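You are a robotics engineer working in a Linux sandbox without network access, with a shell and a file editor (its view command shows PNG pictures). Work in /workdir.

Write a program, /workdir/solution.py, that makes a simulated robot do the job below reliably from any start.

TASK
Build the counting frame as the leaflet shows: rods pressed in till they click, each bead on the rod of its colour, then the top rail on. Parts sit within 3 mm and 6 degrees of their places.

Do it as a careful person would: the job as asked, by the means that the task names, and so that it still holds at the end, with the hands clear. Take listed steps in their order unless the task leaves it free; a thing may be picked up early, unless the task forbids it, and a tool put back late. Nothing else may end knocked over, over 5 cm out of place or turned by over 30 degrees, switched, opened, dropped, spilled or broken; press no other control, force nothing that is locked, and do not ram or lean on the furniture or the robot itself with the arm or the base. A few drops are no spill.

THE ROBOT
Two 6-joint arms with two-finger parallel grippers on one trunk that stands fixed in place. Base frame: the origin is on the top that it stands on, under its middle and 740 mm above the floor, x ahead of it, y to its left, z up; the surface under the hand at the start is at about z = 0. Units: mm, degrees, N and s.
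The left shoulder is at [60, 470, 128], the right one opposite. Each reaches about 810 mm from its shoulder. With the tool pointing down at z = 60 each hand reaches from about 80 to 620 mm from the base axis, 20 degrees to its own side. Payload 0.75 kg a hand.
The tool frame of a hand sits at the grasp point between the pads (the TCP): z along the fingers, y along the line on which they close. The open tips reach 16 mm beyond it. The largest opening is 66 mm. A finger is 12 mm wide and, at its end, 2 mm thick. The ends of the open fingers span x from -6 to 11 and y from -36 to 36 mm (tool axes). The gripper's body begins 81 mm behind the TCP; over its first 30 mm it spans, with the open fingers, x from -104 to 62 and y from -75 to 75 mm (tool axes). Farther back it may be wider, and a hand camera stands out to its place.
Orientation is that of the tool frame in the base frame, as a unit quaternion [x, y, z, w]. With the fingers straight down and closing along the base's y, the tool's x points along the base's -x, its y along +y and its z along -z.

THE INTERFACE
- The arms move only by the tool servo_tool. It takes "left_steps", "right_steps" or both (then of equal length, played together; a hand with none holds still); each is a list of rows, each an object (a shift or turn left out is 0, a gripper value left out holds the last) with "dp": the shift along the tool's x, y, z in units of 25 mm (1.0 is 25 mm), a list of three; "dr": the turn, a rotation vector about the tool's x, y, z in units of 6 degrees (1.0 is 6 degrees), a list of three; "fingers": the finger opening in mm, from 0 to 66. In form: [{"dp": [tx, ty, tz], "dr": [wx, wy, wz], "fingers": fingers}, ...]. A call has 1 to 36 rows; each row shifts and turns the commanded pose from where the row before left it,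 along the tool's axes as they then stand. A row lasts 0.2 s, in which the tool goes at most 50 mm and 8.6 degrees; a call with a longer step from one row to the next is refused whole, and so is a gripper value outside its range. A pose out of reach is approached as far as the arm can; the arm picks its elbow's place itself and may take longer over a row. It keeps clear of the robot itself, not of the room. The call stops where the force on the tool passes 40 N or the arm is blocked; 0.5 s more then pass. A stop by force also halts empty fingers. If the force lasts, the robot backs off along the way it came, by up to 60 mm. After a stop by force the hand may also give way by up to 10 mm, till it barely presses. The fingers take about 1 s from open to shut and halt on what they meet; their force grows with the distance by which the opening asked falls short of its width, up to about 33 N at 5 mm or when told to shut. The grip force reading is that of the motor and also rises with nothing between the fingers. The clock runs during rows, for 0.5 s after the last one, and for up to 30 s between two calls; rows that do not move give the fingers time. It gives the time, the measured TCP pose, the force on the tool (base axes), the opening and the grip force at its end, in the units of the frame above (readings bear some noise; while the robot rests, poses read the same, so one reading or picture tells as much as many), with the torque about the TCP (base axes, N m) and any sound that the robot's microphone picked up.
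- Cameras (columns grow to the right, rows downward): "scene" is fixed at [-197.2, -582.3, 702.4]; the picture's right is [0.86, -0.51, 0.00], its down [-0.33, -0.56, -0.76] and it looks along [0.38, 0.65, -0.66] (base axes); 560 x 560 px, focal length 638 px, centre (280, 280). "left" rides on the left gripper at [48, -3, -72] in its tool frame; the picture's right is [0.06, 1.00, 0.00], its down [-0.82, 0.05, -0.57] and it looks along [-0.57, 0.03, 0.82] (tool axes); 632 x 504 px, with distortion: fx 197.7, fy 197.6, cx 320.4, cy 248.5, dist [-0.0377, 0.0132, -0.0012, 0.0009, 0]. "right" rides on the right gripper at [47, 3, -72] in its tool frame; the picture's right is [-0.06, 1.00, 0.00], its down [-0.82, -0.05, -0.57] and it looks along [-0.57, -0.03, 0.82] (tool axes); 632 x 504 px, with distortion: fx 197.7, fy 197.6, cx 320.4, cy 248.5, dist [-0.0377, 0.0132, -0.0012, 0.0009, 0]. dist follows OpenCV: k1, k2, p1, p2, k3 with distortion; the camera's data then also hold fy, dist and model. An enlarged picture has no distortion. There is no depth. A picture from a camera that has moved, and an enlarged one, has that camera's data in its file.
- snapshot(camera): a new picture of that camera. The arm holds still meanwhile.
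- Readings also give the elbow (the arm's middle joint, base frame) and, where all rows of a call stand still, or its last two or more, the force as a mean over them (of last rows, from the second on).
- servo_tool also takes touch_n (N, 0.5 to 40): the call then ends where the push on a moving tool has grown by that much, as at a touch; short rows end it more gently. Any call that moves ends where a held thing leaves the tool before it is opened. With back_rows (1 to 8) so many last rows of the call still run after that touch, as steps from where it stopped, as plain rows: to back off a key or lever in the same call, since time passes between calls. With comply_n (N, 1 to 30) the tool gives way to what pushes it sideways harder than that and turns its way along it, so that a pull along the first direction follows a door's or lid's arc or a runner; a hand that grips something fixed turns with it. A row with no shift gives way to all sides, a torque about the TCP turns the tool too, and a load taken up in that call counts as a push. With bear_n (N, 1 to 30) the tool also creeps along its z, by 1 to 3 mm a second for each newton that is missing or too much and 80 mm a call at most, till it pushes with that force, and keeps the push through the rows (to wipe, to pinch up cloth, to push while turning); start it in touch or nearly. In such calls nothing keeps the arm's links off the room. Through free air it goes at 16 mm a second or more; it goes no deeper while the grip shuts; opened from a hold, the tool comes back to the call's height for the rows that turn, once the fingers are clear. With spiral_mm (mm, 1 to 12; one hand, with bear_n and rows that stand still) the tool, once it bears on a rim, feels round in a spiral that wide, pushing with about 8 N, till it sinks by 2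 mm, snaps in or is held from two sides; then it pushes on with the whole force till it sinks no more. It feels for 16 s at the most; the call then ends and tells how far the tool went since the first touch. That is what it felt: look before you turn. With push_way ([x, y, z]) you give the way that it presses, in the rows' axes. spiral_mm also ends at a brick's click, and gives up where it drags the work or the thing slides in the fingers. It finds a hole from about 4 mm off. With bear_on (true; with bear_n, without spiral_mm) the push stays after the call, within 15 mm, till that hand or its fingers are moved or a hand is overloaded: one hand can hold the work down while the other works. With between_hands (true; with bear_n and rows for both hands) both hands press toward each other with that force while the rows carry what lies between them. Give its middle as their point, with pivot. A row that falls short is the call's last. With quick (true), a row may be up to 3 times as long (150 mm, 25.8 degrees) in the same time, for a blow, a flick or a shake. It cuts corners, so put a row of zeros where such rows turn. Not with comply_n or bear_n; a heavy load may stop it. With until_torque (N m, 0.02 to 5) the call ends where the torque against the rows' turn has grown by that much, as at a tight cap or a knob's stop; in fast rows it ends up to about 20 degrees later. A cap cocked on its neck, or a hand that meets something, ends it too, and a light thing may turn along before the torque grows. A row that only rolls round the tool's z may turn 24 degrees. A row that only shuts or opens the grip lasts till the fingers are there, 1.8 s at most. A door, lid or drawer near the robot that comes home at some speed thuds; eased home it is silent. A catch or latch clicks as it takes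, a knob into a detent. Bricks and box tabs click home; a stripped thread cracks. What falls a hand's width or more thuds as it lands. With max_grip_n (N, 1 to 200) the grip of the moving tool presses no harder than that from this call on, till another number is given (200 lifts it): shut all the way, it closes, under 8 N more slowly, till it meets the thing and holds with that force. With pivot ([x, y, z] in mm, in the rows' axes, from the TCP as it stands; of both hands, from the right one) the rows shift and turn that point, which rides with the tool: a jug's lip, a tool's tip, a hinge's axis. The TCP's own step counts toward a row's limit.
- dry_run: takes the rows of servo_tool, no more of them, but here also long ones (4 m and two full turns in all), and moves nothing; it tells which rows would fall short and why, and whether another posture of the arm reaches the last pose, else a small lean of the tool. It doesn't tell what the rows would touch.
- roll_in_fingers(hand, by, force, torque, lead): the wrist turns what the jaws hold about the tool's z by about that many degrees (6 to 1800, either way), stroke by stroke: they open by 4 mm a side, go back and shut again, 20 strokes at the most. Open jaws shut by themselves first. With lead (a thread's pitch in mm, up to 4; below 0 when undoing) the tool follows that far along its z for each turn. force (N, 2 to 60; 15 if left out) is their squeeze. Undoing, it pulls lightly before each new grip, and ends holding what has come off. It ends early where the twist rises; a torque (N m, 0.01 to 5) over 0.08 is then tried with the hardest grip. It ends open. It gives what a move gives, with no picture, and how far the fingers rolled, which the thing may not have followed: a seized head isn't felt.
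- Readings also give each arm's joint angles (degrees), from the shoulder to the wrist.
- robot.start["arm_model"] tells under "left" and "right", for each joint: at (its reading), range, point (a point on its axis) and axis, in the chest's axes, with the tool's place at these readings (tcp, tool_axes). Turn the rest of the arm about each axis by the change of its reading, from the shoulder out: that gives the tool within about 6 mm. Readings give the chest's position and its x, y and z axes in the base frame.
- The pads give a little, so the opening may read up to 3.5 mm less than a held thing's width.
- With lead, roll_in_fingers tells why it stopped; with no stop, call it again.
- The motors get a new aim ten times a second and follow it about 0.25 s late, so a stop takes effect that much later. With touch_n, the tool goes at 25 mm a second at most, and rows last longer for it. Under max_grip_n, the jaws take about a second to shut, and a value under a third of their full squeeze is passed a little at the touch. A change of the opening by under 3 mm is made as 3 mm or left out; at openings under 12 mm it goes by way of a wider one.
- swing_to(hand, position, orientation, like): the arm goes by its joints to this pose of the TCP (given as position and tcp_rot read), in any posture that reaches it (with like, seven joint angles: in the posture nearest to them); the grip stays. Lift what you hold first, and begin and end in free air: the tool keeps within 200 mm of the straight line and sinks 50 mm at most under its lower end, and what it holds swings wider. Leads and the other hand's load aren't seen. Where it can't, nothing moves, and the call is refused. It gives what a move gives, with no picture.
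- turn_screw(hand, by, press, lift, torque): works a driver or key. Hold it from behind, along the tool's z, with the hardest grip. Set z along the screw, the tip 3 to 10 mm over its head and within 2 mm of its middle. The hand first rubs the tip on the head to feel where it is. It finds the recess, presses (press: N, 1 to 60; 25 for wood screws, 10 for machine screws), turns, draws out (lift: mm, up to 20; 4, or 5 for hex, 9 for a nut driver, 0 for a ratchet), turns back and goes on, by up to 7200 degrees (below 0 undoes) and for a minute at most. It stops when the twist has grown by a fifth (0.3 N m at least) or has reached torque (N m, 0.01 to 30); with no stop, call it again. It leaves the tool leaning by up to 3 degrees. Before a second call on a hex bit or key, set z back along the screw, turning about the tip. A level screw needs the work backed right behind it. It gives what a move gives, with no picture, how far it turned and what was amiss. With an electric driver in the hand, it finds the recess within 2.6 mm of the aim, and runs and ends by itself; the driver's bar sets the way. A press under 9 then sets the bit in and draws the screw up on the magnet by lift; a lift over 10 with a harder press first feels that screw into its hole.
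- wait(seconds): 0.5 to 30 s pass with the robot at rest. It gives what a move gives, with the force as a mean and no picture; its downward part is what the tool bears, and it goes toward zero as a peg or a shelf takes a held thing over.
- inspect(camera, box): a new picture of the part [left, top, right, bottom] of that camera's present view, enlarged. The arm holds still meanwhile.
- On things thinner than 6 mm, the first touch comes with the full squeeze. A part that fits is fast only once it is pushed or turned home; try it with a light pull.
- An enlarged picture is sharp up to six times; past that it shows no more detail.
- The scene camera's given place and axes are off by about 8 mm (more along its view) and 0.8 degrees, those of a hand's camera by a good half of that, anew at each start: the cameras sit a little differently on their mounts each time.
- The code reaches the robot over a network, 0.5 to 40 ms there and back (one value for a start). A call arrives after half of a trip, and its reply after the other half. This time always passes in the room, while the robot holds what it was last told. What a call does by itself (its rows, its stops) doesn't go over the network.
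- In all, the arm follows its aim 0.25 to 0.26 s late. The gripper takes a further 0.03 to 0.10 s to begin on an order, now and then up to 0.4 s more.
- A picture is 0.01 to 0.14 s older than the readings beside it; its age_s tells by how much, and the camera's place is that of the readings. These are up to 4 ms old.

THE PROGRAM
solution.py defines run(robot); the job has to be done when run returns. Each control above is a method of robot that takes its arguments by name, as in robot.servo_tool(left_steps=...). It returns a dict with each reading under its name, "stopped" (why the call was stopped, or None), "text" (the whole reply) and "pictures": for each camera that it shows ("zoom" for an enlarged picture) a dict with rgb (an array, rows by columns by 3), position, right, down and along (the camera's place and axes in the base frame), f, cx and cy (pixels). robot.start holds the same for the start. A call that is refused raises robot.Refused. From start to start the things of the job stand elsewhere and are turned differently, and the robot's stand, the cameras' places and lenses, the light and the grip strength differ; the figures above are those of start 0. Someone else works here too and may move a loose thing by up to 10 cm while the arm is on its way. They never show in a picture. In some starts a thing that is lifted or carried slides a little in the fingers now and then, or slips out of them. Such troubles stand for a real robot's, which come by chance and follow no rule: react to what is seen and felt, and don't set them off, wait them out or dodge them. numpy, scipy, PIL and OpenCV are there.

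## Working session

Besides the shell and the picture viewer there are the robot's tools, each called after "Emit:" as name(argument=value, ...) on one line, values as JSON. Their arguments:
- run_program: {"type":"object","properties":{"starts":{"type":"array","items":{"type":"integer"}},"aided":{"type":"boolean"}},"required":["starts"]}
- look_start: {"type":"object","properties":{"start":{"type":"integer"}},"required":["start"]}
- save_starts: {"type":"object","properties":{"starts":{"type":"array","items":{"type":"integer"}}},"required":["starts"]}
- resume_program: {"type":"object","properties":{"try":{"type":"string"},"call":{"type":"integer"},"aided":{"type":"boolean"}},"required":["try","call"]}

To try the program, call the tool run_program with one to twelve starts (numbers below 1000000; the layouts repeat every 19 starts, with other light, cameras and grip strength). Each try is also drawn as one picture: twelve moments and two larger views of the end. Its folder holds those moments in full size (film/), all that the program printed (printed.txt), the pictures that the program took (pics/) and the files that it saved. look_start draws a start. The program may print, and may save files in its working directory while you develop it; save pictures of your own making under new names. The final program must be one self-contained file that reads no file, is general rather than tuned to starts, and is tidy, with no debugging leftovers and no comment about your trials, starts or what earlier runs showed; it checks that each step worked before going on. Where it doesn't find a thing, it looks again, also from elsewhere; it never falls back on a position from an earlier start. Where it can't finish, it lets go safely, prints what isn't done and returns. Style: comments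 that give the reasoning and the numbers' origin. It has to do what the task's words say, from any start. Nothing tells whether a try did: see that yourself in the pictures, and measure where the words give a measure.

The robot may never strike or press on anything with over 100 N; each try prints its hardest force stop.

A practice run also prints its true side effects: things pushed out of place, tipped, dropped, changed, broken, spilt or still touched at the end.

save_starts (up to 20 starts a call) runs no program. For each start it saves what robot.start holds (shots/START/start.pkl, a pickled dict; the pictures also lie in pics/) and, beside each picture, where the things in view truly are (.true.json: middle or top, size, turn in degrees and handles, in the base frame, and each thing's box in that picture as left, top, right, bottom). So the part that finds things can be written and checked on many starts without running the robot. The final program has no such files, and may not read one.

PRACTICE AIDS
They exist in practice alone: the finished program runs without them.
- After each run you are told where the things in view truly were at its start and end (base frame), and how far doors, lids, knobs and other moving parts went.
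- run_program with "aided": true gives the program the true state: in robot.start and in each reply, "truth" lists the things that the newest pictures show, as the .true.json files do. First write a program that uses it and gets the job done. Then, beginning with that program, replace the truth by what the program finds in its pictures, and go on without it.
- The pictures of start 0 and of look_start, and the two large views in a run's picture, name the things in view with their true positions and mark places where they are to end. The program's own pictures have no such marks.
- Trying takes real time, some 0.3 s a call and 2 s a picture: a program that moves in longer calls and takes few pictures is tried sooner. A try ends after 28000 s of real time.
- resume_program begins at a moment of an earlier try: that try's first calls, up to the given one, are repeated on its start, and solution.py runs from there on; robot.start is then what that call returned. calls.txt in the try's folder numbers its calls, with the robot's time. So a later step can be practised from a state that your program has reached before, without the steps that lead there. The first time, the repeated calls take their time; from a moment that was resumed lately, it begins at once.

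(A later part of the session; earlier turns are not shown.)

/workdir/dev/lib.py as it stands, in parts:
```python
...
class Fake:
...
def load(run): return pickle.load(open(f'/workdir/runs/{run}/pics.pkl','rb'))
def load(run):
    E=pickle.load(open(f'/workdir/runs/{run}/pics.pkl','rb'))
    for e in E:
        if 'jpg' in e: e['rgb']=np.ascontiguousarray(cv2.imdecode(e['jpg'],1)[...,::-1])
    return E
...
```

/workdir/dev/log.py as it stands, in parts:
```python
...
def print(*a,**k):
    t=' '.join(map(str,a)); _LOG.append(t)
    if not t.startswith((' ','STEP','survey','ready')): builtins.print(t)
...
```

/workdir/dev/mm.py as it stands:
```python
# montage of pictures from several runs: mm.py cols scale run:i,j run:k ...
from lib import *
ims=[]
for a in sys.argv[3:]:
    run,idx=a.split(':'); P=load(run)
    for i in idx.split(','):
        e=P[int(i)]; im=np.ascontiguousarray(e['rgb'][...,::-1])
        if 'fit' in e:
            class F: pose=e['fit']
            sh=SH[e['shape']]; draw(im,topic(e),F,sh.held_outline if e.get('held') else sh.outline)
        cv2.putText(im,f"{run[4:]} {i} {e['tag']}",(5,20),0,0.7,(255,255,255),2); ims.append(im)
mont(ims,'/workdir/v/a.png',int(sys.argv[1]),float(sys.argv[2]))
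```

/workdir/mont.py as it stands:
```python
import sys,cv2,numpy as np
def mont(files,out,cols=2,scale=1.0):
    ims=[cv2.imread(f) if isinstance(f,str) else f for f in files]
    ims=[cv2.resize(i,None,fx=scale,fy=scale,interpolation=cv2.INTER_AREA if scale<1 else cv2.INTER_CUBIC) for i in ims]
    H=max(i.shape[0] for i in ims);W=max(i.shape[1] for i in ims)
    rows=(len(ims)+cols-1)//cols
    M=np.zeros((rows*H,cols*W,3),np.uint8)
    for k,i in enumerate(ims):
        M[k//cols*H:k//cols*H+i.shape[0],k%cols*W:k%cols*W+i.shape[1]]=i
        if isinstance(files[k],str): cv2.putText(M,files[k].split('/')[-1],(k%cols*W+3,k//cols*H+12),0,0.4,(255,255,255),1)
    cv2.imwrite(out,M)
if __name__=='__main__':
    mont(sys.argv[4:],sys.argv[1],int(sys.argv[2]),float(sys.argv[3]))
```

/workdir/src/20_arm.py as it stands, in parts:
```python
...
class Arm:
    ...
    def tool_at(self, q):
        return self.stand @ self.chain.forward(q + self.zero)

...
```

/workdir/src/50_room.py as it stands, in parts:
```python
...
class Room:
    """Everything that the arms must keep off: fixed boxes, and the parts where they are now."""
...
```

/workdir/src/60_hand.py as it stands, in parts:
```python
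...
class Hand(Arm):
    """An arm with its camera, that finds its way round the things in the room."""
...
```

Emit:
run_program(starts=[35,40,43,46,49,50,51,53,55,58,61,64])

```text
start 35: the program ran to its end; ended at 971 s after 1002 calls; force stops 0; side effects: none; picture: runs/023_start35/film.png
truly, at the start (base frame, mm): counting frame base middle [199.0, 250.0, 14.0], turned -82.0 degrees; top rail middle [325.0, -46.0, 7.0], turned 90.0 degrees; bead middle [46.0, -177.0, 12.0], turned -77.0 degrees; bead middle [56.0, -232.0, 12.0], turned -77.0 degrees; bead middle [69.0, -286.0, 12.0], turned -77.0 degrees; bead middle [97.0, -162.0, 12.0], turned -77.0 degrees; bead middle [116.0, -215.0, 12.0], turned -77.0 degrees; bead middle [125.0, -276.0, 12.0], turned -77.0 degrees; bead middle [159.0, -148.0, 12.0], turned -77.0 degrees; bead middle [172.0, -207.0, 12.0], turned -77.0 degrees; bead middle [183.0, -261.0, 12.0], turned -77.0 degrees; rod middle [330.0, 291.0, 69.0], turned -96.0 degrees; rod middle [324.0, 241.0, 69.0], turned -96.0 degrees; rod middle [319.0, 192.0, 69.0], turned -96.0 degrees; leaflet middle [489.0, -31.0, 133.0], turned -93.0 degrees; rod block middle [324.0, 241.0, 14.0], turned -96.0 degrees
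truly, at the end (base frame, mm): counting frame base middle [205.0, 244.0, 14.0], turned -83.0 degrees; top rail middle [206.0, 243.0, 123.0], turned 97.0 degrees; bead middle [213.0, 183.0, 51.0], turned 142.0 degrees; bead middle [198.0, 305.0, 66.0], turned -7.0 degrees; bead middle [205.0, 244.0, 51.0], turned -68.0 degrees; bead middle [198.0, 305.0, 36.0], turned -26.0 degrees; bead middle [212.0, 182.0, 36.0], turned 95.0 degrees; bead middle [212.0, 182.0, 81.0], turned -86.0 degrees; bead middle [205.0, 244.0, 36.0], turned -98.0 degrees; bead middle [213.0, 183.0, 66.0], turned -98.0 degrees; bead middle [198.0, 305.0, 51.0], turned -37.0 degrees; rod middle [212.0, 182.0, 70.0], turned -136.0 degrees; rod middle [205.0, 244.0, 70.0], turned -77.0 degrees; rod middle [198.0, 305.0, 70.0], turned -52.0 degrees; rod block middle [323.0, 244.0, 14.0], turned -97.0 degrees; bead tray middle [106.0, -225.0, 6.0], turned -76.0 degrees
Looking again: the left hand finds no free way.
Looking again: the left hand finds no free way.
Looking again: the left hand finds no free way.
The counting frame is built.

start 40: the program ran to its end; ended at 728 s after 736 calls; force stops 0; side effects: none; picture: runs/023_start40/film.png
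truly, at the start (base frame, mm): counting frame base middle [410.0, 34.0, 14.0], turned 24.0 degrees; top rail middle [337.0, 326.0, 7.0], turned 137.0 degrees; bead middle [257.0, -207.0, 12.0], turned -61.0 degrees; bead middle [282.0, -258.0, 12.0], turned -61.0 degrees; bead middle [309.0, -306.0, 12.0], turned -61.0 degrees; bead middle [303.0, -179.0, 12.0], turned -61.0 degrees; bead middle [335.0, -226.0, 12.0], turned -61.0 degrees; bead middle [361.0, -282.0, 12.0], turned -61.0 degrees; bead middle [359.0, -149.0, 12.0], turned -61.0 degrees; bead middle [387.0, -202.0, 12.0], turned -61.0 degrees; bead middle [412.0, -252.0, 12.0], turned -61.0 degrees; rod middle [536.0, 359.0, 69.0], turned -94.0 degrees; rod middle [533.0, 309.0, 69.0], turned -94.0 degrees; rod middle [529.0, 259.0, 69.0], turned -94.0 degrees; bead tray middle [333.0, -229.0, 6.0], turned -61.0 degrees; leaflet middle [678.0, -23.0, 133.0], turned -91.0 degrees
truly, at the end (base frame, mm): counting frame base middle [412.0, 37.0, 14.0], turned 23.0 degrees; top rail middle [412.0, 36.0, 123.0], turned 23.0 degrees; bead middle [469.0, 62.0, 81.0], turned -37.0 degrees; bead middle [355.0, 13.0, 36.0], turned -53.0 degrees; bead middle [412.0, 37.0, 36.0], turned 83.0 degrees; bead middle [355.0, 13.0, 51.0], turned -67.0 degrees; bead middle [468.0, 61.0, 51.0], turned -82.0 degrees; bead middle [469.0, 61.0, 66.0], turned -84.0 degrees; bead middle [412.0, 37.0, 51.0], turned -111.0 degrees; bead middle [469.0, 62.0, 36.0], turned -38.0 degrees; bead middle [355.0, 12.0, 66.0], turned 9.0 degrees; rod middle [412.0, 37.0, 70.0], turned -85.0 degrees; rod middle [469.0, 62.0, 70.0], turned -128.0 degrees; rod middle [355.0, 12.0, 70.0], turned -82.0 degrees; bead tray middle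 [334.0, -229.0, 6.0], turned -61.0 degrees; rod block middle [530.0, 310.0, 14.0], turned -93.0 degrees
The counting frame is built.

start 43: the program ran to its end; ended at 582 s after 607 calls; force stops 0; side effects: none; picture: runs/023_start43/film.png
truly, at the start (base frame, mm): counting frame base middle [244.0, 7.0, 14.0], turned -163.0 degrees; top rail middle [316.0, 139.0, 7.0], turned -162.0 degrees; bead middle [206.0, -164.0, 12.0], turned -124.0 degrees; bead middle [172.0, -209.0, 12.0], turned -124.0 degrees; bead middle [142.0, -255.0, 12.0], turned -124.0 degrees; bead middle [252.0, -192.0, 12.0], turned -124.0 degrees; bead middle [225.0, -241.0, 12.0], turned -124.0 degrees; bead middle [187.0, -290.0, 12.0], turned -124.0 degrees; bead middle [304.0, -227.0, 12.0], turned -124.0 degrees; bead middle [270.0, -277.0, 12.0], turned -124.0 degrees; bead middle [238.0, -322.0, 12.0], turned -124.0 degrees; rod middle [391.0, 347.0, 69.0], turned -120.0 degrees; rod middle [366.0, 304.0, 69.0], turned -120.0 degrees; rod middle [341.0, 261.0, 69.0], turned -120.0 degrees; bead tray middle [221.0, -242.0, 6.0], turned -124.0 degrees; leaflet middle [617.0, 59.0, 133.0], turned -88.0 degrees
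truly, at the end (base frame, mm): counting frame base middle [246.0, 8.0, 14.0], turned -164.0 degrees; top rail middle [246.0, 7.0, 123.0], turned -164.0 degrees; bead middle [187.0, -10.0, 81.0], turned -137.0 degrees; bead middle [306.0, 25.0, 51.0], turned 163.0 degrees; bead middle [247.0, 8.0, 36.0], turned -138.0 degrees; bead middle [306.0, 25.0, 36.0], turned -147.0 degrees; bead middle [186.0, -10.0, 51.0], turned -78.0 degrees; bead middle [186.0, -10.0, 36.0], turned -138.0 degrees; bead middle [246.0, 7.0, 51.0], turned -90.0 degrees; bead middle [186.0, -10.0, 66.0], turned -18.0 degrees; bead middle [306.0, 25.0, 66.0], turned -107.0 degrees; rod middle [246.0, 8.0, 70.0], turned 120.0 degrees; rod middle [186.0, -10.0, 70.0], turned -162.0 degrees; rod middle [305.0, 25.0, 70.0], turned -73.0 degrees; rod block middle [363.0, 306.0, 14.0], turned -120.0 degrees; bead tray middle [221.0, -242.0, 6.0], turned -124.0 degrees
The counting frame is built.

start 46: the program ran to its end; ended at 594 s after 604 calls; force stops 0; side effects: none; picture: runs/023_start46/film.png
truly, at the start (base frame, mm): counting frame base middle [274.0, 33.0, 14.0], turned -33.0 degrees; top rail middle [106.0, 235.0, 7.0], turned -150.0 degrees; bead middle [94.0, -225.0, 12.0], turned -79.0 degrees; bead middle [102.0, -281.0, 12.0], turned -79.0 degrees; bead middle [114.0, -335.0, 12.0], turned -79.0 degrees; bead middle [146.0, -212.0, 12.0], turned -79.0 degrees; bead middle [163.0, -266.0, 12.0], turned -79.0 degrees; bead middle [170.0, -327.0, 12.0], turned -79.0 degrees; bead middle [209.0, -200.0, 12.0], turned -79.0 degrees; bead middle [220.0, -260.0, 12.0], turned -79.0 degrees; bead middle [228.0, -314.0, 12.0], turned -79.0 degrees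; rod middle [351.0, 332.0, 69.0], turned -109.0 degrees; rod middle [335.0, 285.0, 69.0], turned -109.0 degrees; rod middle [319.0, 238.0, 69.0], turned -109.0 degrees; leaflet middle [534.0, -5.0, 133.0], turned -83.0 degrees; bead tray middle [160.0, -269.0, 6.0], turned -79.0 degrees
truly, at the end (base frame, mm): counting frame base middle [277.0, 35.0, 14.0], turned -33.0 degrees; top rail middle [276.0, 35.0, 123.0], turned -33.0 degrees; bead middle [329.0, 1.0, 81.0], turned -82.0 degrees; bead middle [225.0, 68.0, 51.0], turned -83.0 degrees; bead middle [276.0, 35.0, 51.0], turned 130.0 degrees; bead middle [225.0, 69.0, 36.0], turned -143.0 degrees; bead middle [329.0, 1.0, 51.0], turned -19.0 degrees; bead middle [328.0, 1.0, 66.0], turned 39.0 degrees; bead middle [276.0, 34.0, 36.0], turned -16.0 degrees; bead middle [329.0, 1.0, 36.0], turned 18.0 degrees; bead middle [225.0, 68.0, 66.0], turned -97.0 degrees; rod middle [329.0, 1.0, 70.0], turned -144.0 degrees; rod middle [277.0, 35.0, 70.0], turned -83.0 degrees; rod middle [225.0, 68.0, 70.0], turned -81.0 degrees; rod block middle [332.0, 286.0, 14.0], turned -110.0 degrees; bead tray middle [160.0, -269.0, 6.0], turned -79.0 degrees
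The counting frame is built.

start 49: the program ran to its end; ended at 876 s after 915 calls; force stops 0; side effects: none; picture: runs/023_start49/film.png
truly, at the start (base frame, mm): counting frame base middle [215.0, 94.0, 14.0], turned 19.0 degrees; top rail middle [99.0, 301.0, 7.0], turned 117.0 degrees; bead middle [30.0, -171.0, 12.0], turned -59.0 degrees; bead middle [57.0, -221.0, 12.0], turned -59.0 degrees; bead middle [86.0, -268.0, 12.0], turned -59.0 degrees; bead middle [74.0, -141.0, 12.0], turned -59.0 degrees; bead middle [108.0, -186.0, 12.0], turned -59.0 degrees; bead middle [136.0, -241.0, 12.0], turned -59.0 degrees; bead middle [129.0, -108.0, 12.0], turned -59.0 degrees; bead middle [160.0, -161.0, 12.0], turned -59.0 degrees; bead middle [186.0, -209.0, 12.0], turned -59.0 degrees; rod middle [268.0, 348.0, 69.0], turned -108.0 degrees; rod middle [253.0, 301.0, 69.0], turned -108.0 degrees; rod middle [238.0, 253.0, 69.0], turned -108.0 degrees; leaflet middle [454.0, 28.0, 133.0], turned -94.0 degrees; rod block middle [253.0, 301.0, 14.0], turned -108.0 degrees
truly, at the end (base frame, mm): counting frame base middle [257.0, 84.0, 14.0], turned 34.0 degrees; top rail middle [257.0, 84.0, 123.0], turned -146.0 degrees; bead middle [308.0, 119.0, 66.0], turned 21.0 degrees; bead middle [206.0, 48.0, 66.0], turned 9.0 degrees; bead middle [258.0, 84.0, 51.0], turned -162.0 degrees; bead middle [206.0, 50.0, 36.0], turned -116.0 degrees; bead middle [308.0, 119.0, 51.0], turned -53.0 degrees; bead middle [309.0, 118.0, 81.0], turned -114.0 degrees; bead middle [257.0, 84.0, 36.0], turned 48.0 degrees; bead middle [308.0, 118.0, 36.0], turned -73.0 degrees; bead middle [206.0, 49.0, 51.0], turned -69.0 degrees; rod middle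 [308.0, 119.0, 70.0], turned -134.0 degrees; rod middle [257.0, 84.0, 70.0], turned -73.0 degrees; rod middle [206.0, 49.0, 70.0], turned -72.0 degrees; rod block middle [252.0, 302.0, 14.0], turned -108.0 degrees; bead tray middle [107.0, -190.0, 6.0], turned -59.0 degrees
Looking again: the left hand finds no free way.
Looking again: the right hand finds no free way.
Looking again: the left hand finds no free way.
Looking again: the top rail met no seat.
Looking again: the base isn't where it was.
The counting frame is built.

start 50: the program ran to its end; ended at 916 s after 974 calls; force stops 0; side effects: none; picture: runs/023_start50/film.png
truly, at the start (base frame, mm): counting frame base middle [224.0, 177.0, 14.0], turned 55.0 degrees; top rail middle [452.0, 58.0, 7.0], turned -87.0 degrees; bead middle [194.0, -58.0, 12.0], turned -101.0 degrees; bead middle [180.0, -113.0, 12.0], turned -101.0 degrees; bead middle [170.0, -167.0, 12.0], turned -101.0 degrees; bead middle [247.0, -66.0, 12.0], turned -101.0 degrees; bead middle [242.0, -122.0, 12.0], turned -101.0 degrees; bead middle [226.0, -182.0, 12.0], turned -101.0 degrees; bead middle [310.0, -79.0, 12.0], turned -101.0 degrees; bead middle [297.0, -138.0, 12.0], turned -101.0 degrees; bead middle [284.0, -192.0, 12.0], turned -101.0 degrees; rod middle [403.0, 308.0, 69.0], turned -85.0 degrees; rod middle [407.0, 258.0, 69.0], turned -85.0 degrees; rod middle [411.0, 209.0, 69.0], turned -85.0 degrees; bead tray middle [239.0, -124.0, 6.0], turned -101.0 degrees; rod block middle [407.0, 258.0, 14.0], turned -85.0 degrees
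truly, at the end (base frame, mm): counting frame base middle [229.0, 171.0, 14.0], turned 52.0 degrees; top rail middle [75.0, 304.0, 7.0], turned 180.0 degrees; bead middle [267.0, 220.0, 51.0], turned -120.0 degrees; bead middle [191.0, 123.0, 51.0], turned -77.0 degrees; bead middle [229.0, 172.0, 51.0], turned -144.0 degrees; bead middle [190.0, 123.0, 36.0], turned -119.0 degrees; bead middle [267.0, 220.0, 36.0], turned -128.0 degrees; bead middle [267.0, 219.0, 66.0], turned -66.0 degrees; bead middle [228.0, 171.0, 36.0], turned -142.0 degrees; bead middle [267.0, 220.0, 81.0], turned -126.0 degrees; bead middle [191.0, 123.0, 66.0], turned -77.0 degrees; rod middle [267.0, 220.0, 70.0], turned -95.0 degrees; rod middle [229.0, 171.0, 70.0], turned -65.0 degrees; rod middle [191.0, 123.0, 70.0], turned -95.0 degrees; rod block middle [404.0, 261.0, 14.0], turned -86.0 degrees
Looking again: the right hand's sights of the base don't agree.
Looking again: the blue bead isn't where it was.
Looking again: the base isn't where it was.
Looking again: the base isn't where it was.
Looking again: the base isn't where it was.
Looking again: the base isn't where it was.
Looking again: the base isn't where it was.
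Not done: top rail.

start 51: the program ran to its end; ended at 664 s after 676 calls; force stops 0; side effects: none; picture: runs/023_start51/film.png
truly, at the start (base frame, mm): counting frame base middle [335.0, 45.0, 14.0], turned 167.0 degrees; top rail middle [227.0, 288.0, 7.0], turned 132.0 degrees; bead middle [153.0, -239.0, 12.0], turned -63.0 degrees; bead middle [176.0, -290.0, 12.0], turned -63.0 degrees; bead middle [202.0, -339.0, 12.0], turned -63.0 degrees; bead middle [199.0, -212.0, 12.0], turned -63.0 degrees; bead middle [230.0, -259.0, 12.0], turned -63.0 degrees; bead middle [254.0, -316.0, 12.0], turned -63.0 degrees; bead middle [255.0, -183.0, 12.0], turned -63.0 degrees; bead middle [283.0, -237.0, 12.0], turned -63.0 degrees; bead middle [306.0, -287.0, 12.0], turned -63.0 degrees; rod middle [412.0, 335.0, 69.0], turned -73.0 degrees; rod middle [426.0, 287.0, 69.0], turned -73.0 degrees; rod middle [441.0, 239.0, 69.0], turned -73.0 degrees; bead tray middle [228.0, -263.0, 6.0], turned -63.0 degrees; leaflet middle [619.0, -71.0, 133.0], turned -87.0 degrees
truly, at the end (base frame, mm): counting frame base middle [338.0, 49.0, 14.0], turned 167.0 degrees; top rail middle [338.0, 49.0, 123.0], turned 167.0 degrees; bead middle [277.0, 62.0, 81.0], turned -45.0 degrees; bead middle [399.0, 35.0, 36.0], turned 168.0 degrees; bead middle [338.0, 48.0, 36.0], turned 125.0 degrees; bead middle [399.0, 35.0, 51.0], turned 119.0 degrees; bead middle [278.0, 63.0, 51.0], turned -122.0 degrees; bead middle [278.0, 62.0, 66.0], turned 75.0 degrees; bead middle [339.0, 49.0, 51.0], turned -166.0 degrees; bead middle [278.0, 62.0, 36.0], turned -61.0 degrees; bead middle [399.0, 35.0, 66.0], turned 1.0 degrees; rod middle [399.0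, 35.0, 70.0], turned -100.0 degrees; rod middle [278.0, 62.0, 70.0], turned -86.0 degrees; rod middle [338.0, 49.0, 70.0], turned -55.0 degrees; rod block middle [425.0, 288.0, 14.0], turned -73.0 degrees; bead tray middle [228.0, -263.0, 6.0], turned -63.0 degrees
Looking again: the base isn't where it was.
The counting frame is built.

start 53: the program ran to its end; ended at 644 s after 648 calls; force stops 0; side effects: none; picture: runs/023_start53/film.png
truly, at the start (base frame, mm): counting frame base middle [288.0, 64.0, 14.0], turned -60.0 degrees; top rail middle [146.0, 291.0, 7.0], turned -77.0 degrees; bead middle [312.0, -187.0, 12.0], turned -69.0 degrees; bead middle [329.0, -241.0, 12.0], turned -69.0 degrees; bead middle [350.0, -292.0, 12.0], turned -69.0 degrees; bead middle [361.0, -166.0, 12.0], turned -69.0 degrees; bead middle [386.0, -216.0, 12.0], turned -69.0 degrees; bead middle [404.0, -275.0, 12.0], turned -69.0 degrees; bead middle [420.0, -143.0, 12.0], turned -69.0 degrees; bead middle [441.0, -200.0, 12.0], turned -69.0 degrees; bead middle [459.0, -252.0, 12.0], turned -69.0 degrees; rod middle [391.0, 353.0, 69.0], turned -80.0 degrees; rod middle [399.0, 304.0, 69.0], turned -80.0 degrees; rod middle [407.0, 255.0, 69.0], turned -80.0 degrees; bead tray middle [384.0, -219.0, 6.0], turned -69.0 degrees; rod block middle [399.0, 304.0, 14.0], turned -80.0 degrees
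truly, at the end (base frame, mm): counting frame base middle [292.0, 71.0, 14.0], turned -61.0 degrees; top rail middle [292.0, 71.0, 123.0], turned -61.0 degrees; bead middle [322.0, 17.0, 81.0], turned -54.0 degrees; bead middle [261.0, 125.0, 36.0], turned -43.0 degrees; bead middle [291.0, 72.0, 51.0], turned 166.0 degrees; bead middle [261.0, 125.0, 51.0], turned 167.0 degrees; bead middle [321.0, 17.0, 51.0], turned -68.0 degrees; bead middle [321.0, 17.0, 66.0], turned 49.0 degrees; bead middle [291.0, 71.0, 36.0], turned 9.0 degrees; bead middle [322.0, 18.0, 36.0], turned -23.0 degrees; bead middle [261.0, 125.0, 66.0], turned -13.0 degrees; rod middle [322.0, 17.0, 70.0], turned -127.0 degrees; rod middle [292.0, 71.0, 70.0], turned -82.0 degrees; rod middle [261.0, 125.0, 70.0], turned -65.0 degrees; rod block middle [397.0, 305.0, 14.0], turned -80.0 degrees; bead tray middle [384.0, -219.0, 6.0], turned -69.0 degrees
The counting frame is built.

start 55: the program ran to its end; ended at 607 s after 622 calls; force stops 0; side effects: none; picture: runs/023_start55/film.png
truly, at the start (base frame, mm): counting frame base middle [252.0, -12.0, 14.0], turned -128.0 degrees; top rail middle [126.0, 239.0, 7.0], turned 73.0 degrees; bead middle [129.0, -199.0, 12.0], turned -99.0 degrees; bead middle [118.0, -254.0, 12.0], turned -99.0 degrees; bead middle [110.0, -309.0, 12.0], turned -99.0 degrees; bead middle [182.0, -205.0, 12.0], turned -99.0 degrees; bead middle [180.0, -261.0, 12.0], turned -99.0 degrees; bead middle [166.0, -321.0, 12.0], turned -99.0 degrees; bead middle [245.0, -214.0, 12.0], turned -99.0 degrees; bead middle [235.0, -274.0, 12.0], turned -99.0 degrees; bead middle [225.0, -328.0, 12.0], turned -99.0 degrees; rod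 middle [332.0, 253.0, 69.0], turned -50.0 degrees; rod middle [365.0, 215.0, 69.0], turned -50.0 degrees; rod middle [397.0, 177.0, 69.0], turned -50.0 degrees; rod block middle [365.0, 215.0, 14.0], turned -50.0 degrees; leaflet middle [592.0, 75.0, 133.0], turned -98.0 degrees
truly, at the end (base frame, mm): counting frame base middle [255.0, -7.0, 14.0], turned -127.0 degrees; top rail middle [255.0, -8.0, 123.0], turned 53.0 degrees; bead middle [217.0, -57.0, 81.0], turned -136.0 degrees; bead middle [292.0, 42.0, 66.0], turned -15.0 degrees; bead middle [255.0, -7.0, 51.0], turned -100.0 degrees; bead middle [292.0, 43.0, 36.0], turned -115.0 degrees; bead middle [217.0, -57.0, 36.0], turned -67.0 degrees; bead middle [217.0, -56.0, 66.0], turned 74.0 degrees; bead middle [255.0, -7.0, 36.0], turned -70.0 degrees; bead middle [217.0, -57.0, 51.0], turned -34.0 degrees; bead middle [292.0, 42.0, 51.0], turned -56.0 degrees; rod middle [218.0, -57.0, 70.0], turned -58.0 degrees; rod middle [255.0, -7.0, 70.0], turned -103.0 degrees; rod middle [292.0, 42.0, 70.0], turned -72.0 degrees; bead tray middle [176.0, -263.0, 6.0], turned -99.0 degrees; rod block middle [362.0, 218.0, 14.0], turned -50.0 degrees
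The counting frame is built.

start 58: the program ran to its end; ended at 666 s after 703 calls; force stops 0; side effects: none; picture: runs/023_start58/film.png
truly, at the start (base frame, mm): counting frame base middle [257.0, 55.0, 14.0], turned 99.0 degrees; top rail middle [238.0, 320.0, 7.0], turned 40.0 degrees; bead middle [250.0, -138.0, 12.0], turned -94.0 degrees; bead middle [243.0, -193.0, 12.0], turned -94.0 degrees; bead middle [240.0, -249.0, 12.0], turned -94.0 degrees; bead middle [304.0, -139.0, 12.0], turned -94.0 degrees; bead middle [305.0, -195.0, 12.0], turned -94.0 degrees; bead middle [297.0, -256.0, 12.0], turned -94.0 degrees; bead middle [367.0, -143.0, 12.0], turned -94.0 degrees; bead middle [362.0, -204.0, 12.0], turned -94.0 degrees; bead middle [356.0, -259.0, 12.0], turned -94.0 degrees; rod middle [386.0, 223.0, 69.0], turned -103.0 degrees; rod middle [375.0, 175.0, 69.0], turned -103.0 degrees; rod middle [363.0, 126.0, 69.0], turned -103.0 degrees; bead tray middle [302.0, -197.0, 6.0], turned -94.0 degrees; rod block middle [375.0, 175.0, 14.0], turned -103.0 degrees
truly, at the end (base frame, mm): counting frame base middle [259.0, 57.0, 14.0], turned 99.0 degrees; top rail middle [259.0, 57.0, 123.0], turned -81.0 degrees; bead middle [249.0, 118.0, 36.0], turned -33.0 degrees; bead middle [269.0, -4.0, 51.0], turned -37.0 degrees; bead middle [259.0, 57.0, 51.0], turned -66.0 degrees; bead middle [269.0, -4.0, 36.0], turned -92.0 degrees; bead middle [249.0, 118.0, 51.0], turned -27.0 degrees; bead middle [250.0, 118.0, 66.0], turned 12.0 degrees; bead middle [259.0, 57.0, 36.0], turned -66.0 degrees; bead middle [249.0, 119.0, 81.0], turned -10.0 degrees; bead middle [268.0, -4.0, 66.0], turned -70.0 degrees;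 rod middle [249.0, 118.0, 70.0], turned -127.0 degrees; rod middle [259.0, 57.0, 70.0], turned -81.0 degrees; rod middle [269.0, -4.0, 70.0], turned -80.0 degrees; bead tray middle [302.0, -197.0, 6.0], turned -94.0 degrees; rod block middle [373.0, 178.0, 14.0], turned -104.0 degrees
Looking again: the yellow bead isn't where it was.
The counting frame is built.

start 61: the program ran to its end; ended at 809 s after 855 calls; force stops 0; side effects: none; picture: runs/023_start61/film.png
truly, at the start (base frame, mm): counting frame base middle [190.0, 25.0, 14.0], turned 109.0 degrees; top rail middle [120.0, 320.0, 7.0], turned -53.0 degrees; bead middle [136.0, -226.0, 12.0], turned -79.0 degrees; bead middle [144.0, -282.0, 12.0], turned -79.0 degrees; bead middle [156.0, -336.0, 12.0], turned -79.0 degrees; bead middle [188.0, -213.0, 12.0], turned -79.0 degrees; bead middle [205.0, -267.0, 12.0], turned -79.0 degrees; bead middle [212.0, -328.0, 12.0], turned -79.0 degrees; bead middle [250.0, -201.0, 12.0], turned -79.0 degrees; bead middle [262.0, -261.0, 12.0], turned -79.0 degrees; bead middle [270.0, -315.0, 12.0], turned -79.0 degrees; rod middle [310.0, 336.0, 69.0], turned -88.0 degrees; rod middle [312.0, 286.0, 69.0], turned -88.0 degrees; rod middle [314.0, 236.0, 69.0], turned -88.0 degrees; leaflet middle [501.0, 41.0, 133.0], turned -78.0 degrees; bead tray middle [202.0, -270.0, 6.0], turned -79.0 degrees
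truly, at the end (base frame, mm): counting frame base middle [166.0, 10.0, 14.0], turned 132.0 degrees; top rail middle [86.0, 300.0, 7.0], turned 0.0 degrees; bead middle [124.0, 56.0, 81.0], turned -123.0 degrees; bead middle [208.0, -35.0, 51.0], turned -3.0 degrees; bead middle [166.0, 11.0, 51.0], turned -33.0 degrees; bead middle [207.0, -35.0, 36.0], turned -53.0 degrees; bead middle [124.0, 56.0, 51.0], turned -50.0 degrees; bead middle [124.0, 56.0, 66.0], turned 100.0 degrees; bead middle [166.0, 11.0, 36.0], turned -31.0 degrees; bead middle [124.0, 56.0, 36.0], turned 6.0 degrees; bead middle [208.0, -35.0, 66.0], turned -51.0 degrees; rod middle [124.0, 56.0, 70.0], turned -105.0 degrees; rod middle [166.0, 10.0, 70.0], turned -60.0 degrees; rod middle [208.0, -35.0, 70.0], turned -60.0 degrees; rod block middle [309.0, 286.0, 14.0], turned -87.0 degrees; bead tray middle [202.0, -270.0, 6.0], turned -79.0 degrees
Looking again: the base isn't where it was.
Looking again: the base isn't where it was.
Looking again: the base isn't where it was.
Looking again: the left hand doesn't reach that far.
Looking again: the base isn't where it was.
Not done: top rail.

start 64: the program ran to its end; ended at 655 s after 689 calls; force stops 0; side effects: none; picture: runs/023_start64/film.png
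truly, at the start (base frame, mm): counting frame base middle [161.0, 104.0, 14.0], turned 64.0 degrees; top rail middle [181.0, 345.0, 7.0], turned 51.0 degrees; bead middle [136.0, -168.0, 12.0], turned -56.0 degrees; bead middle [164.0, -216.0, 12.0], turned -56.0 degrees; bead middle [196.0, -262.0, 12.0], turned -56.0 degrees; bead middle [179.0, -136.0, 12.0], turned -56.0 degrees; bead middle [215.0, -179.0, 12.0], turned -56.0 degrees; bead middle [245.0, -233.0, 12.0], turned -56.0 degrees; bead middle [231.0, -101.0, 12.0], turned -56.0 degrees; bead middle [265.0, -151.0, 12.0], turned -56.0 degrees; bead middle [294.0, -198.0, 12.0], turned -56.0 degrees; rod middle [331.0, 268.0, 69.0], turned -97.0 degrees; rod middle [325.0, 218.0, 69.0], turned -97.0 degrees; rod middle [319.0, 169.0, 69.0], turned -97.0 degrees; rod block middle [325.0, 218.0, 14.0], turned -97.0 degrees; leaflet middle [528.0, 70.0, 133.0], turned -89.0 degrees
truly, at the end (base frame, mm): counting frame base middle [163.0, 104.0, 14.0], turned 63.0 degrees; top rail middle [163.0, 105.0, 123.0], turned 63.0 degrees; bead middle [191.0, 160.0, 36.0], turned -27.0 degrees; bead middle [134.0, 49.0, 36.0], turned -36.0 degrees; bead middle [163.0, 104.0, 51.0], turned 10.0 degrees; bead middle [134.0, 49.0, 51.0], turned -66.0 degrees; bead middle [191.0, 160.0, 51.0], turned -87.0 degrees; bead middle [190.0, 159.0, 81.0], turned 68.0 degrees; bead middle [162.0, 104.0, 36.0], turned -72.0 degrees; bead middle [190.0, 159.0, 66.0], turned -22.0 degrees; bead middle [135.0, 49.0, 66.0], turned -67.0 degrees; rod middle [191.0, 159.0, 70.0], turned -154.0 degrees; rod middle [163.0, 104.0, 70.0], turned -109.0 degrees; rod middle [135.0, 49.0, 70.0], turned -109.0 degrees; rod block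 middle [322.0, 222.0, 14.0], turned -97.0 degrees; bead tray middle [213.0, -183.0, 6.0], turned -56.0 degrees
Looking again: the blue bead isn't where it was.
The counting frame is built.
```

```bash
cd /workdir && export PYTHONPATH=dev:$PYTHONPATH && for r in 49 50 61; do echo == $r; sed -n '/STEP top rail/,$p' runs/023_start$r/log.txt | cut -c1-330 | head -40; done
```

```text
== 49
STEP top rail t 714.5
  pick top rail left lean 10 at [106.74 300.85   0.  ] [ 73. -10. 147.   2.  55.  10.]
   [118] locate top rail: sup 1.00 d [-0.25 -0.07  0.33] [-0.02  0.02  0.04]
   trim True [-0.33  0.67 -0.1 ] [0.98 0.32 0.19]
   [119] locate base: sup 0.36 d [0.32 0.1  0.27] [-0.    0.01 -0.02]
   [120] grip: sup 0.24 d [-0.01 -0.95  0.06] [ 0.3  -4.72 -2.66] tip [ 0.56 -0.93  0.08] w 25.2 g 27.9
   trim True [0.11 0.68 0.75] [ 0.39  0.02 -0.25]
   lower 0.1 click False F [-3.3  0.5 10.4] lat/z/Fz/est: 0.7/19/3/3 0.7/18/7/4 2.7/16/5/4 3.6/15/6/6 4.2/15/12/9 5.0/14/12/10 2.6/7/10/4 3.2/6/9/6 3.3/5/10/8 tilt [-1.08  0.88 -0.5 ]
   lower 0.6 click False F [-6.3  5.4  4.1] lat/z/Fz/est: 3.9/5/2/2 4.0/5/7/6 4.2/4/7/7 4.3/3/13/10 1.4/-4/4/2 2.0/-4/4/4 tilt [-0.15  2.04 -0.6 ]
Looking again: the top rail met no seat.
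survey: [('base', [253.0, 91.0, 0.0]), ('top rail', [107.0, 301.0, 0.0]), ('rod block', [256.0, 292.0, 0.0]), ('rod', [241.0, 244.0, 7.0]), ('rod', [256.0, 292.0, 7.0]), ('rod', [271.0, 339.0, 7.0])]
STEP top rail t 768.9
   [127] locate base: sup 0.37 d [-0.04  0.35  0.16] [ 0.03 -0.04  0.03]
   [128] grip: sup 0.17 d [-0.12 -0.14 -4.31] [-0.3  -0.02 -1.48] tip [-0.12 -0.17 -4.31] w 25.2 g 28.5
   trim True [-0.25  0.26  0.1 ] [ 0.08 -0.16 -0.18]
   lower 0.5 click False F [-3.1 -2.2 13.6] lat/z/Fz/est: 0.3/19/4/3 0.8/18/6/5 2.1/17/5/6 2.7/16/10/8 2.8/10/8/3 2.8/10/5/6 3.7/9/8/7 4.6/6/7/6 4.6/6/11/9 5.6/6/14/11 tilt [-1.25  1.07 -0.12]
   lower 9.2 click False F [-5.5 -0.9 15.6] lat/z/Fz/est: 5.5/6/2/3 5.5/5/4/6 5.7/5/9/8 6.2/5/13/10 6.3/4/16/13 tilt [-1.55  2.23  0.62]
Looking again: the base isn't where it was.
survey: [('base', [266.0, 84.0, 0.0]), ('rod block', [260.0, 303.0, 0.0]), ('top rail', [161.0, 174.0, 0.0])]
STEP top rail t 824.6
  pick top rail left lean 0 at [161.1  174.14   0.  ] [ 72.   6. 127.  -1.  49. -88.]
   [137] locate top rail: sup 1.00 d [ 0.29 -0.37  0.5 ] [-0.01  0.06  0.02]
   trim True [ 0.32 -0.56 -0.17] [0.35 0.06 0.35]
   [138] locate base: sup 0.29 d [-0.39  0.13 -0.  ] [-0.03  0.06  0.15]
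   [139] grip: sup 0.84 d [0.21 0.09 1.16] [ 0.14 -0.16 -0.37] tip [0.23 0.11 1.16] w 25.2 g 28.1
   trim True [ 0.04 -0.22  0.57] [0.2  0.26 0.27]
   lower -2.9 click False F [-4.7 10.7 -3.1] lat/z/Fz/est: 0.5/15/-3/-3 0.4/15/3/0 0.8/13/2/0 0.3/11/3/1 0.4/8/-2/-1 0.1/7/1/1 0.8/2/-3/-2 tilt [0.37 0.09 0.25]
   lower 5.5 click False F [-0.4  0.2 16.9] lat/z/Fz/est: 0.6/1/4/1 0.5/1/3/3 0.4/1/10/6 0.4/1/14/9 0.4/1/17/12 tilt [0.65 0.18 0.27]
   [140] locate base: sup 0.79 d [-0.15  0.21  0.05] [-0.01  0.    0.01]
   [141] locate top rail: sup 0.93 d [-0.08  0.17  0.42] [ 0.02 -0.13  0.25]
The counting frame is built.
== 50
STEP top rail t 714.9
  pick top rail left lean 0 at [455.6   57.51   0.  ] [ 46.  53.  46.  -0.  82. 138.]
   [121] locate top rail: sup 0.89 d [-0.34  0.06  0.13] [0.   0.01 0.02]
   trim True [ 0.04  0.15 -0.27] [ 0.24  0.09 -0.08]
Looking again: the base isn't where it was.
survey: [('base', [226.0, 163.0, 0.0]), ('top rail', [456.0, 57.0, 0.0]), ('rod block', [409.0, 260.0, 0.0])]
STEP top rail t 762.2
Looking again: the base isn't where it was.
survey: [('base', [226.0, 162.0, 0.0]), ('top rail', [456.0, 57.0, 0.0]), ('rod block', [409.0, 260.0, 0.0])]
STEP top rail t 801.5
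Looking again: the base isn't where it was.
survey: [('base', [226.0, 163.0, 0.0]), ('top rail', [456.0, 57.0, 0.0]), ('rod block', [409.0, 261.0, 0.0])]
STEP top rail t 840.6
Looking again: the base isn't where it was.
survey: [('base', [227.0, 164.0, 0.0]), ('top rail', [456.0, 57.0, 0.0]), ('rod block', [409.0, 261.0, 0.0])]
STEP top rail t 879.8
Looking again: the base isn't where it was.
   [152] grip: sup 0.79 d [-0.47 -0.11  1.77] [ 0.11 -0.05  0.  ] tip [-0.46 -0.1   1.77] w 25.1 g 33.4
   lower 5.9 click False F [0.4 5.2 4.9] lat/z/Fz/est: 0.7/5/0/3 1.6/5/5/5 tilt [ 1.08 -0.07  0.52]
Not done: top rail.
== 61
STEP top rail t 548.0
  pick top rail left lean 20 at [113.87 321.37   0.  ] [ 65.  -6. 144.   5.  60.   9.]
   [97] locate top rail: sup 1.00 d [ 0.43 -0.44 -0.1 ] [-0.02  0.02  0.11]
   trim True [ 0.8   0.19 -0.31] [ 0.37  0.39 -0.38]
   [98] locate base: sup 0.23 d [-0.63  0.53  0.15] [ 0.16 -0.09  0.03]
   [99] grip: sup 0.26 d [-2.75 -0.72 -0.82] [ 0.05 -0.12 -0.  ] tip [-2.74 -0.72 -0.82] w 25.2 g 21.8
   trim False [0.29 0.3  1.53] [ 0.96  0.31 -1.  ]
   lower 9.2 click False F [-2.6  7.6 14. ] lat/z/Fz/est: 0.4/20/4/3 0.8/20/10/5 0.8/20/10/7 1.5/19/9/9 1.7/18/14/10 0.3/15/18/10 0.4/14/14/13 tilt [-0.56  0.13 -1.52]
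Looking again: the base isn't where it was.
survey: [('base', [176.0, 22.0, 0.0]), ('top rail', [114.0, 321.0, -0.0]), ('rod block', [306.0, 260.0, 0.0]), ('rod', [309.0, 210.0, 7.0]), ('rod', [306.0, 260.0, 7.0]), ('rod', [304.0, 310.0, 7.0])]
STEP top rail t 618.8
   [107] locate base: sup 0.25 d [-0.42  0.18 -0.11] [ 0.22 -0.01  0.04]
   [108] grip: sup 0.33 d [-0.84 -0.06  1.15] [ 0.08 -1.44 -3.53] tip [-0.67 -0.06  1.16] w 25.5 g 21.5
   trim True [0.3  0.16 0.38] [ 0.43  0.01 -0.74]
   lower 10.0 click False F [ 0.8 -4.5 22. ] lat/z/Fz/est: 0.3/18/1/2 0.4/18/1/3 0.7/18/2/5 0.6/17/5/6 0.7/17/10/9 1.9/16/7/10 1.8/16/9/12 1.4/15/22/15 tilt [-0.71 -0.02 -1.52]
Looking again: the base isn't where it was.
survey: [('base', [168.0, 16.0, 0.0]), ('top rail', [114.0, 321.0, -0.0]), ('rod block', [306.0, 269.0, 0.0]), ('rod', [308.0, 219.0, 7.0]), ('rod', [306.0, 269.0, 7.0]), ('rod', [304.0, 319.0, 7.0])]
STEP top rail t 673.0
   [116] locate base: sup 0.25 d [-0.14  0.1  -0.11] [ 0.2   0.14 -0.05]
   [117] grip: sup 0.38 d [-1.73 -0.4  -2.63] [ 0.45 -3.72 -3.2 ] tip [-1.27 -0.36 -2.61] w 25.5 g 22.8
   trim True [ 0.09  0.14 -1.09] [ 0.61  0.46 -0.12]
   lower 10.2 click False F [ 0.3 -1.2 17.5] lat/z/Fz/est: 0.7/16/3/2 0.8/15/4/5 0.7/15/14/8 0.7/15/17/11 0.6/15/18/14 tilt [-1.65 -0.15 -0.55]
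Looking again: the base isn't where it was.
survey: [('base', [161.0, 11.0, 0.0]), ('top rail', [114.0, 321.0, -0.0]), ('rod block', [307.0, 259.0, 0.0]), ('rod', [309.0, 209.0, 7.0]), ('rod', [307.0, 259.0, 7.0]), ('rod', [304.0, 309.0, 7.0])]
STEP top rail t 724.4
   [125] locate base: sup 0.26 d [0.02 0.02 0.28] [ 0.17  0.08 -0.11]
   [126] grip: sup 0.80 d [ 1.16 -0.08  1.99] [ -0.45 -13.53  -0.74] tip [ 2.8  -0.14  2.18] w 25.2 g 21.6
Looking again: the left hand doesn't reach that far.
survey: [('base', [161.0, 11.0, 0.0]), ('top rail', [114.0, 321.0, -0.0])]
STEP top rail t 765.2
Looking again: the base isn't where it was.
   [135] grip: sup 0.91 d [-0.04 -0.01  0.09] [ 0.05 -0.02  0.03] tip [-0.03 -0.    0.09] w 25.2 g 21.6
   lower 0.9 click False F [-1.4  4.9 16.3] lat/z/Fz/est: 0.3/3/2/-2 0.5/2/4/-6 0.5/1/3/-9 0.5/0/9/-5 0.4/0/12/2 0.3/-0/16/8 tilt [ 0.41  0.27 -0.28]
Not done: top rail.
```

```bash
cd /workdir && export PYTHONPATH=dev:$PYTHONPATH && python dev/mm.py 3 0.65 023_start49:118,119,120 023_start61:97,98,99 023_start50:121,122,123
```

```text
(no output)
```

View /workdir/v/a.png

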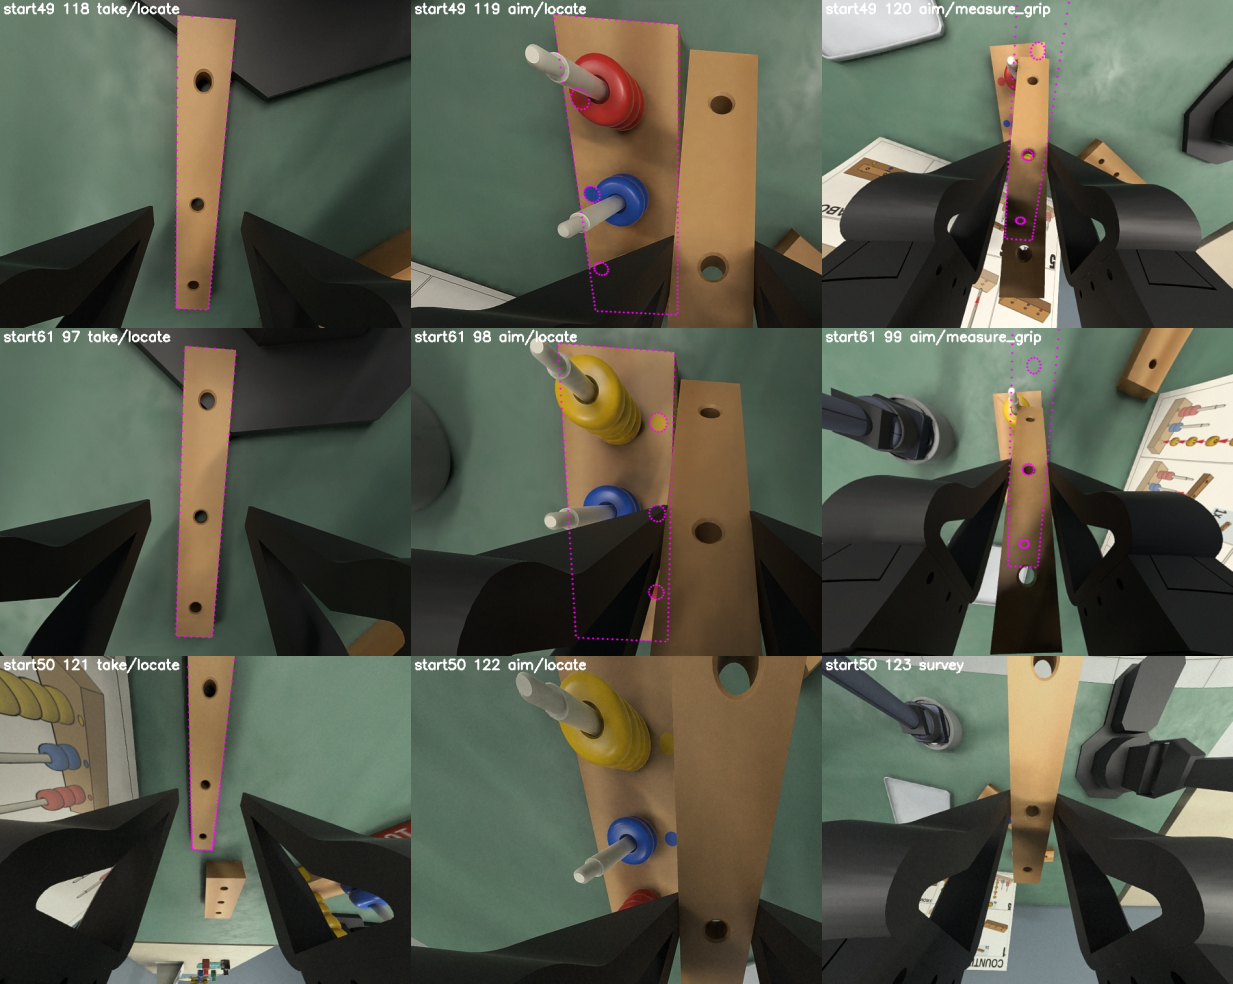

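```bash
cd /workdir && export PYTHONPATH=dev:$PYTHONPATH && python - <<'E'
from lib import *
for run in('023_start49','023_start61','022_start23','023_start64','022_start10'):
    M=pickle.load(open(f'runs/{run}/moves.pkl','rb')); S=pickle.load(open('shots/4/start.pkl','rb')); h=Hand(Fake(S),'left',Room())
    k=max(i for i,m in enumerate(M) if 'take' in m['ctx'] and i<len(M) and m['side']=='left' and m['q'][2]>125 and h.tool_at(m['q'])[2,3]<30 and abs(h.tool_at(m['q'])[1,3]-320)<50 and h.tool_at(m['q'])[0,3]<200)
    print(run)
    for m in M[k:k+4]: T=h.tool_at(m['q']); print('  ',m['ctx'][-2:],m['ok'],m['q'].round(0),T[:3,3].round(0),T[:3,0].round(2))
E
grep -n "" runs/023_start61/calls.txt | awk -F: '$1>=588 && $1<=612' | cut -c1-200
```

```text
023_start49
   ['take', 'shift'] True [ 73. -11. 147.   2.  56.  10.] [104. 305.  22.] [-0.46  0.86  0.21]
   ['fetch', 'shift'] True [ 73. -16. 143.   2.  66.  11.] [103. 307.  57.] [-0.46  0.86  0.23]
   ['aim', 'travel'] True [ 60.  -0. 102.   9.  83.  75.] [203. 163. 173.] [-0.94 -0.29  0.18]
   ['aim', 'shift'] True [62. 11. 87.  9. 86. 78.] [221. 102. 172.] [-0.94 -0.29  0.17]
023_start61
   ['take', 'shift'] True [ 64.  -6. 144.   5.  61.   9.] [119. 310.  23.] [-0.58  0.75  0.31]
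   ['fetch', 'shift'] True [ 65. -12. 140.   5.  70.   9.] [117. 310.  59.] [-0.57  0.75  0.32]
   ['aim', 'travel'] True [ 67.  39.  44.  -1. 116.  -4.] [249.  40. 175.] [-0.31  0.9   0.31]
   ['aim', 'shift'] True [ 73.  39.  43.   2. 116.   3.] [189.  18. 176.] [-0.31  0.9   0.31]
022_start23
   ['take', 'shift'] True [ 72. -16. 151.   1.  44.   5.] [116. 286.  23.] [-0.4   0.92 -0.03]
   ['fetch', 'shift'] True [ 73. -23. 147.   1.  54.   5.] [115. 286.  59.] [-0.38  0.92 -0.02]
   ['aim', 'travel'] True [66. 21. 70.  1. 87. -4.] [248.  39. 177.] [-0.34  0.94 -0.03]
   ['aim', 'shift'] True [74. 21. 72.  1. 86.  3.] [187.  21. 175.] [-0.34  0.94 -0.03]
023_start64
   ['take', 'shift'] True [ 45. -19. 153.   0.  46. -84.] [181. 345.  22.] [ 0.63  0.78 -0.01]
   ['fetch', 'shift'] True [ 45. -25. 149.   1.  57. -84.] [181. 347.  57.] [ 0.62  0.78 -0.01]
   ['aim', 'travel'] True [ 67.  13.  83.   0.  84. -49.] [222.  78. 174.] [ 0.45  0.89 -0.  ]
   ['aim', 'shift'] True [ 74.   5.  95.   0.  81. -43.] [164. 105. 174.] [ 0.45  0.89 -0.01]
588:588 548.4 s dry_run
589:589 554.1 s servo_tool
590:590 554.2 s dry_run
591:591 554.2 s dry_run
592:592 555.1 s servo_tool
593:593 555.9 s swing_to
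594:594 555.9 s dry_run
595:595 558.7 s servo_tool
596:596 558.7 s snapshot
597:597 560.4 s servo_tool
598:598 560.5 s inspect
599:599 561.2 s swing_to
600:600 563.0 s servo_tool
601:601 563.8 s servo_tool
602:602 564.5 s servo_tool
603:603 566.0 s servo_tool
604:604 567.8 s servo_tool
605:605 567.9 s dry_run
606:606 572.1 s servo_tool
607:607 572.1 s inspect
608:608 572.9 s swing_to
609:609 575.0 s servo_tool
610:610 575.1 s snapshot
611:611 577.0 s servo_tool
612:612 577.7 s servo_toolTraceback (most recent call last):
  File "<stdin>", line 4, in <module>
ValueError: max() iterable argument is empty
```

```bash
cd /workdir && export PYTHONPATH=dev:$PYTHONPATH && python - <<'E'
from lib import *
im=cv2.imread('start0/pics/000_scene.png'); print(im.shape)
P=load('023_start61')
ims=[cv2.resize(im,(630,630))[:504]]
for i in (0,1,2,3,4,5,6,7,8,9,10,11,12,13,14,15,16,17,18,19,20,21):
    e=P[i]
    if e['tag']=='survey' and e['side']=='left': ims.append(np.ascontiguousarray(e['rgb'][...,::-1]))
ims[0]=cv2.resize(im,(632,504))
mont(ims[:4],'v/a.png',2,1.0)
E
```

```text
(560, 560, 3)
```

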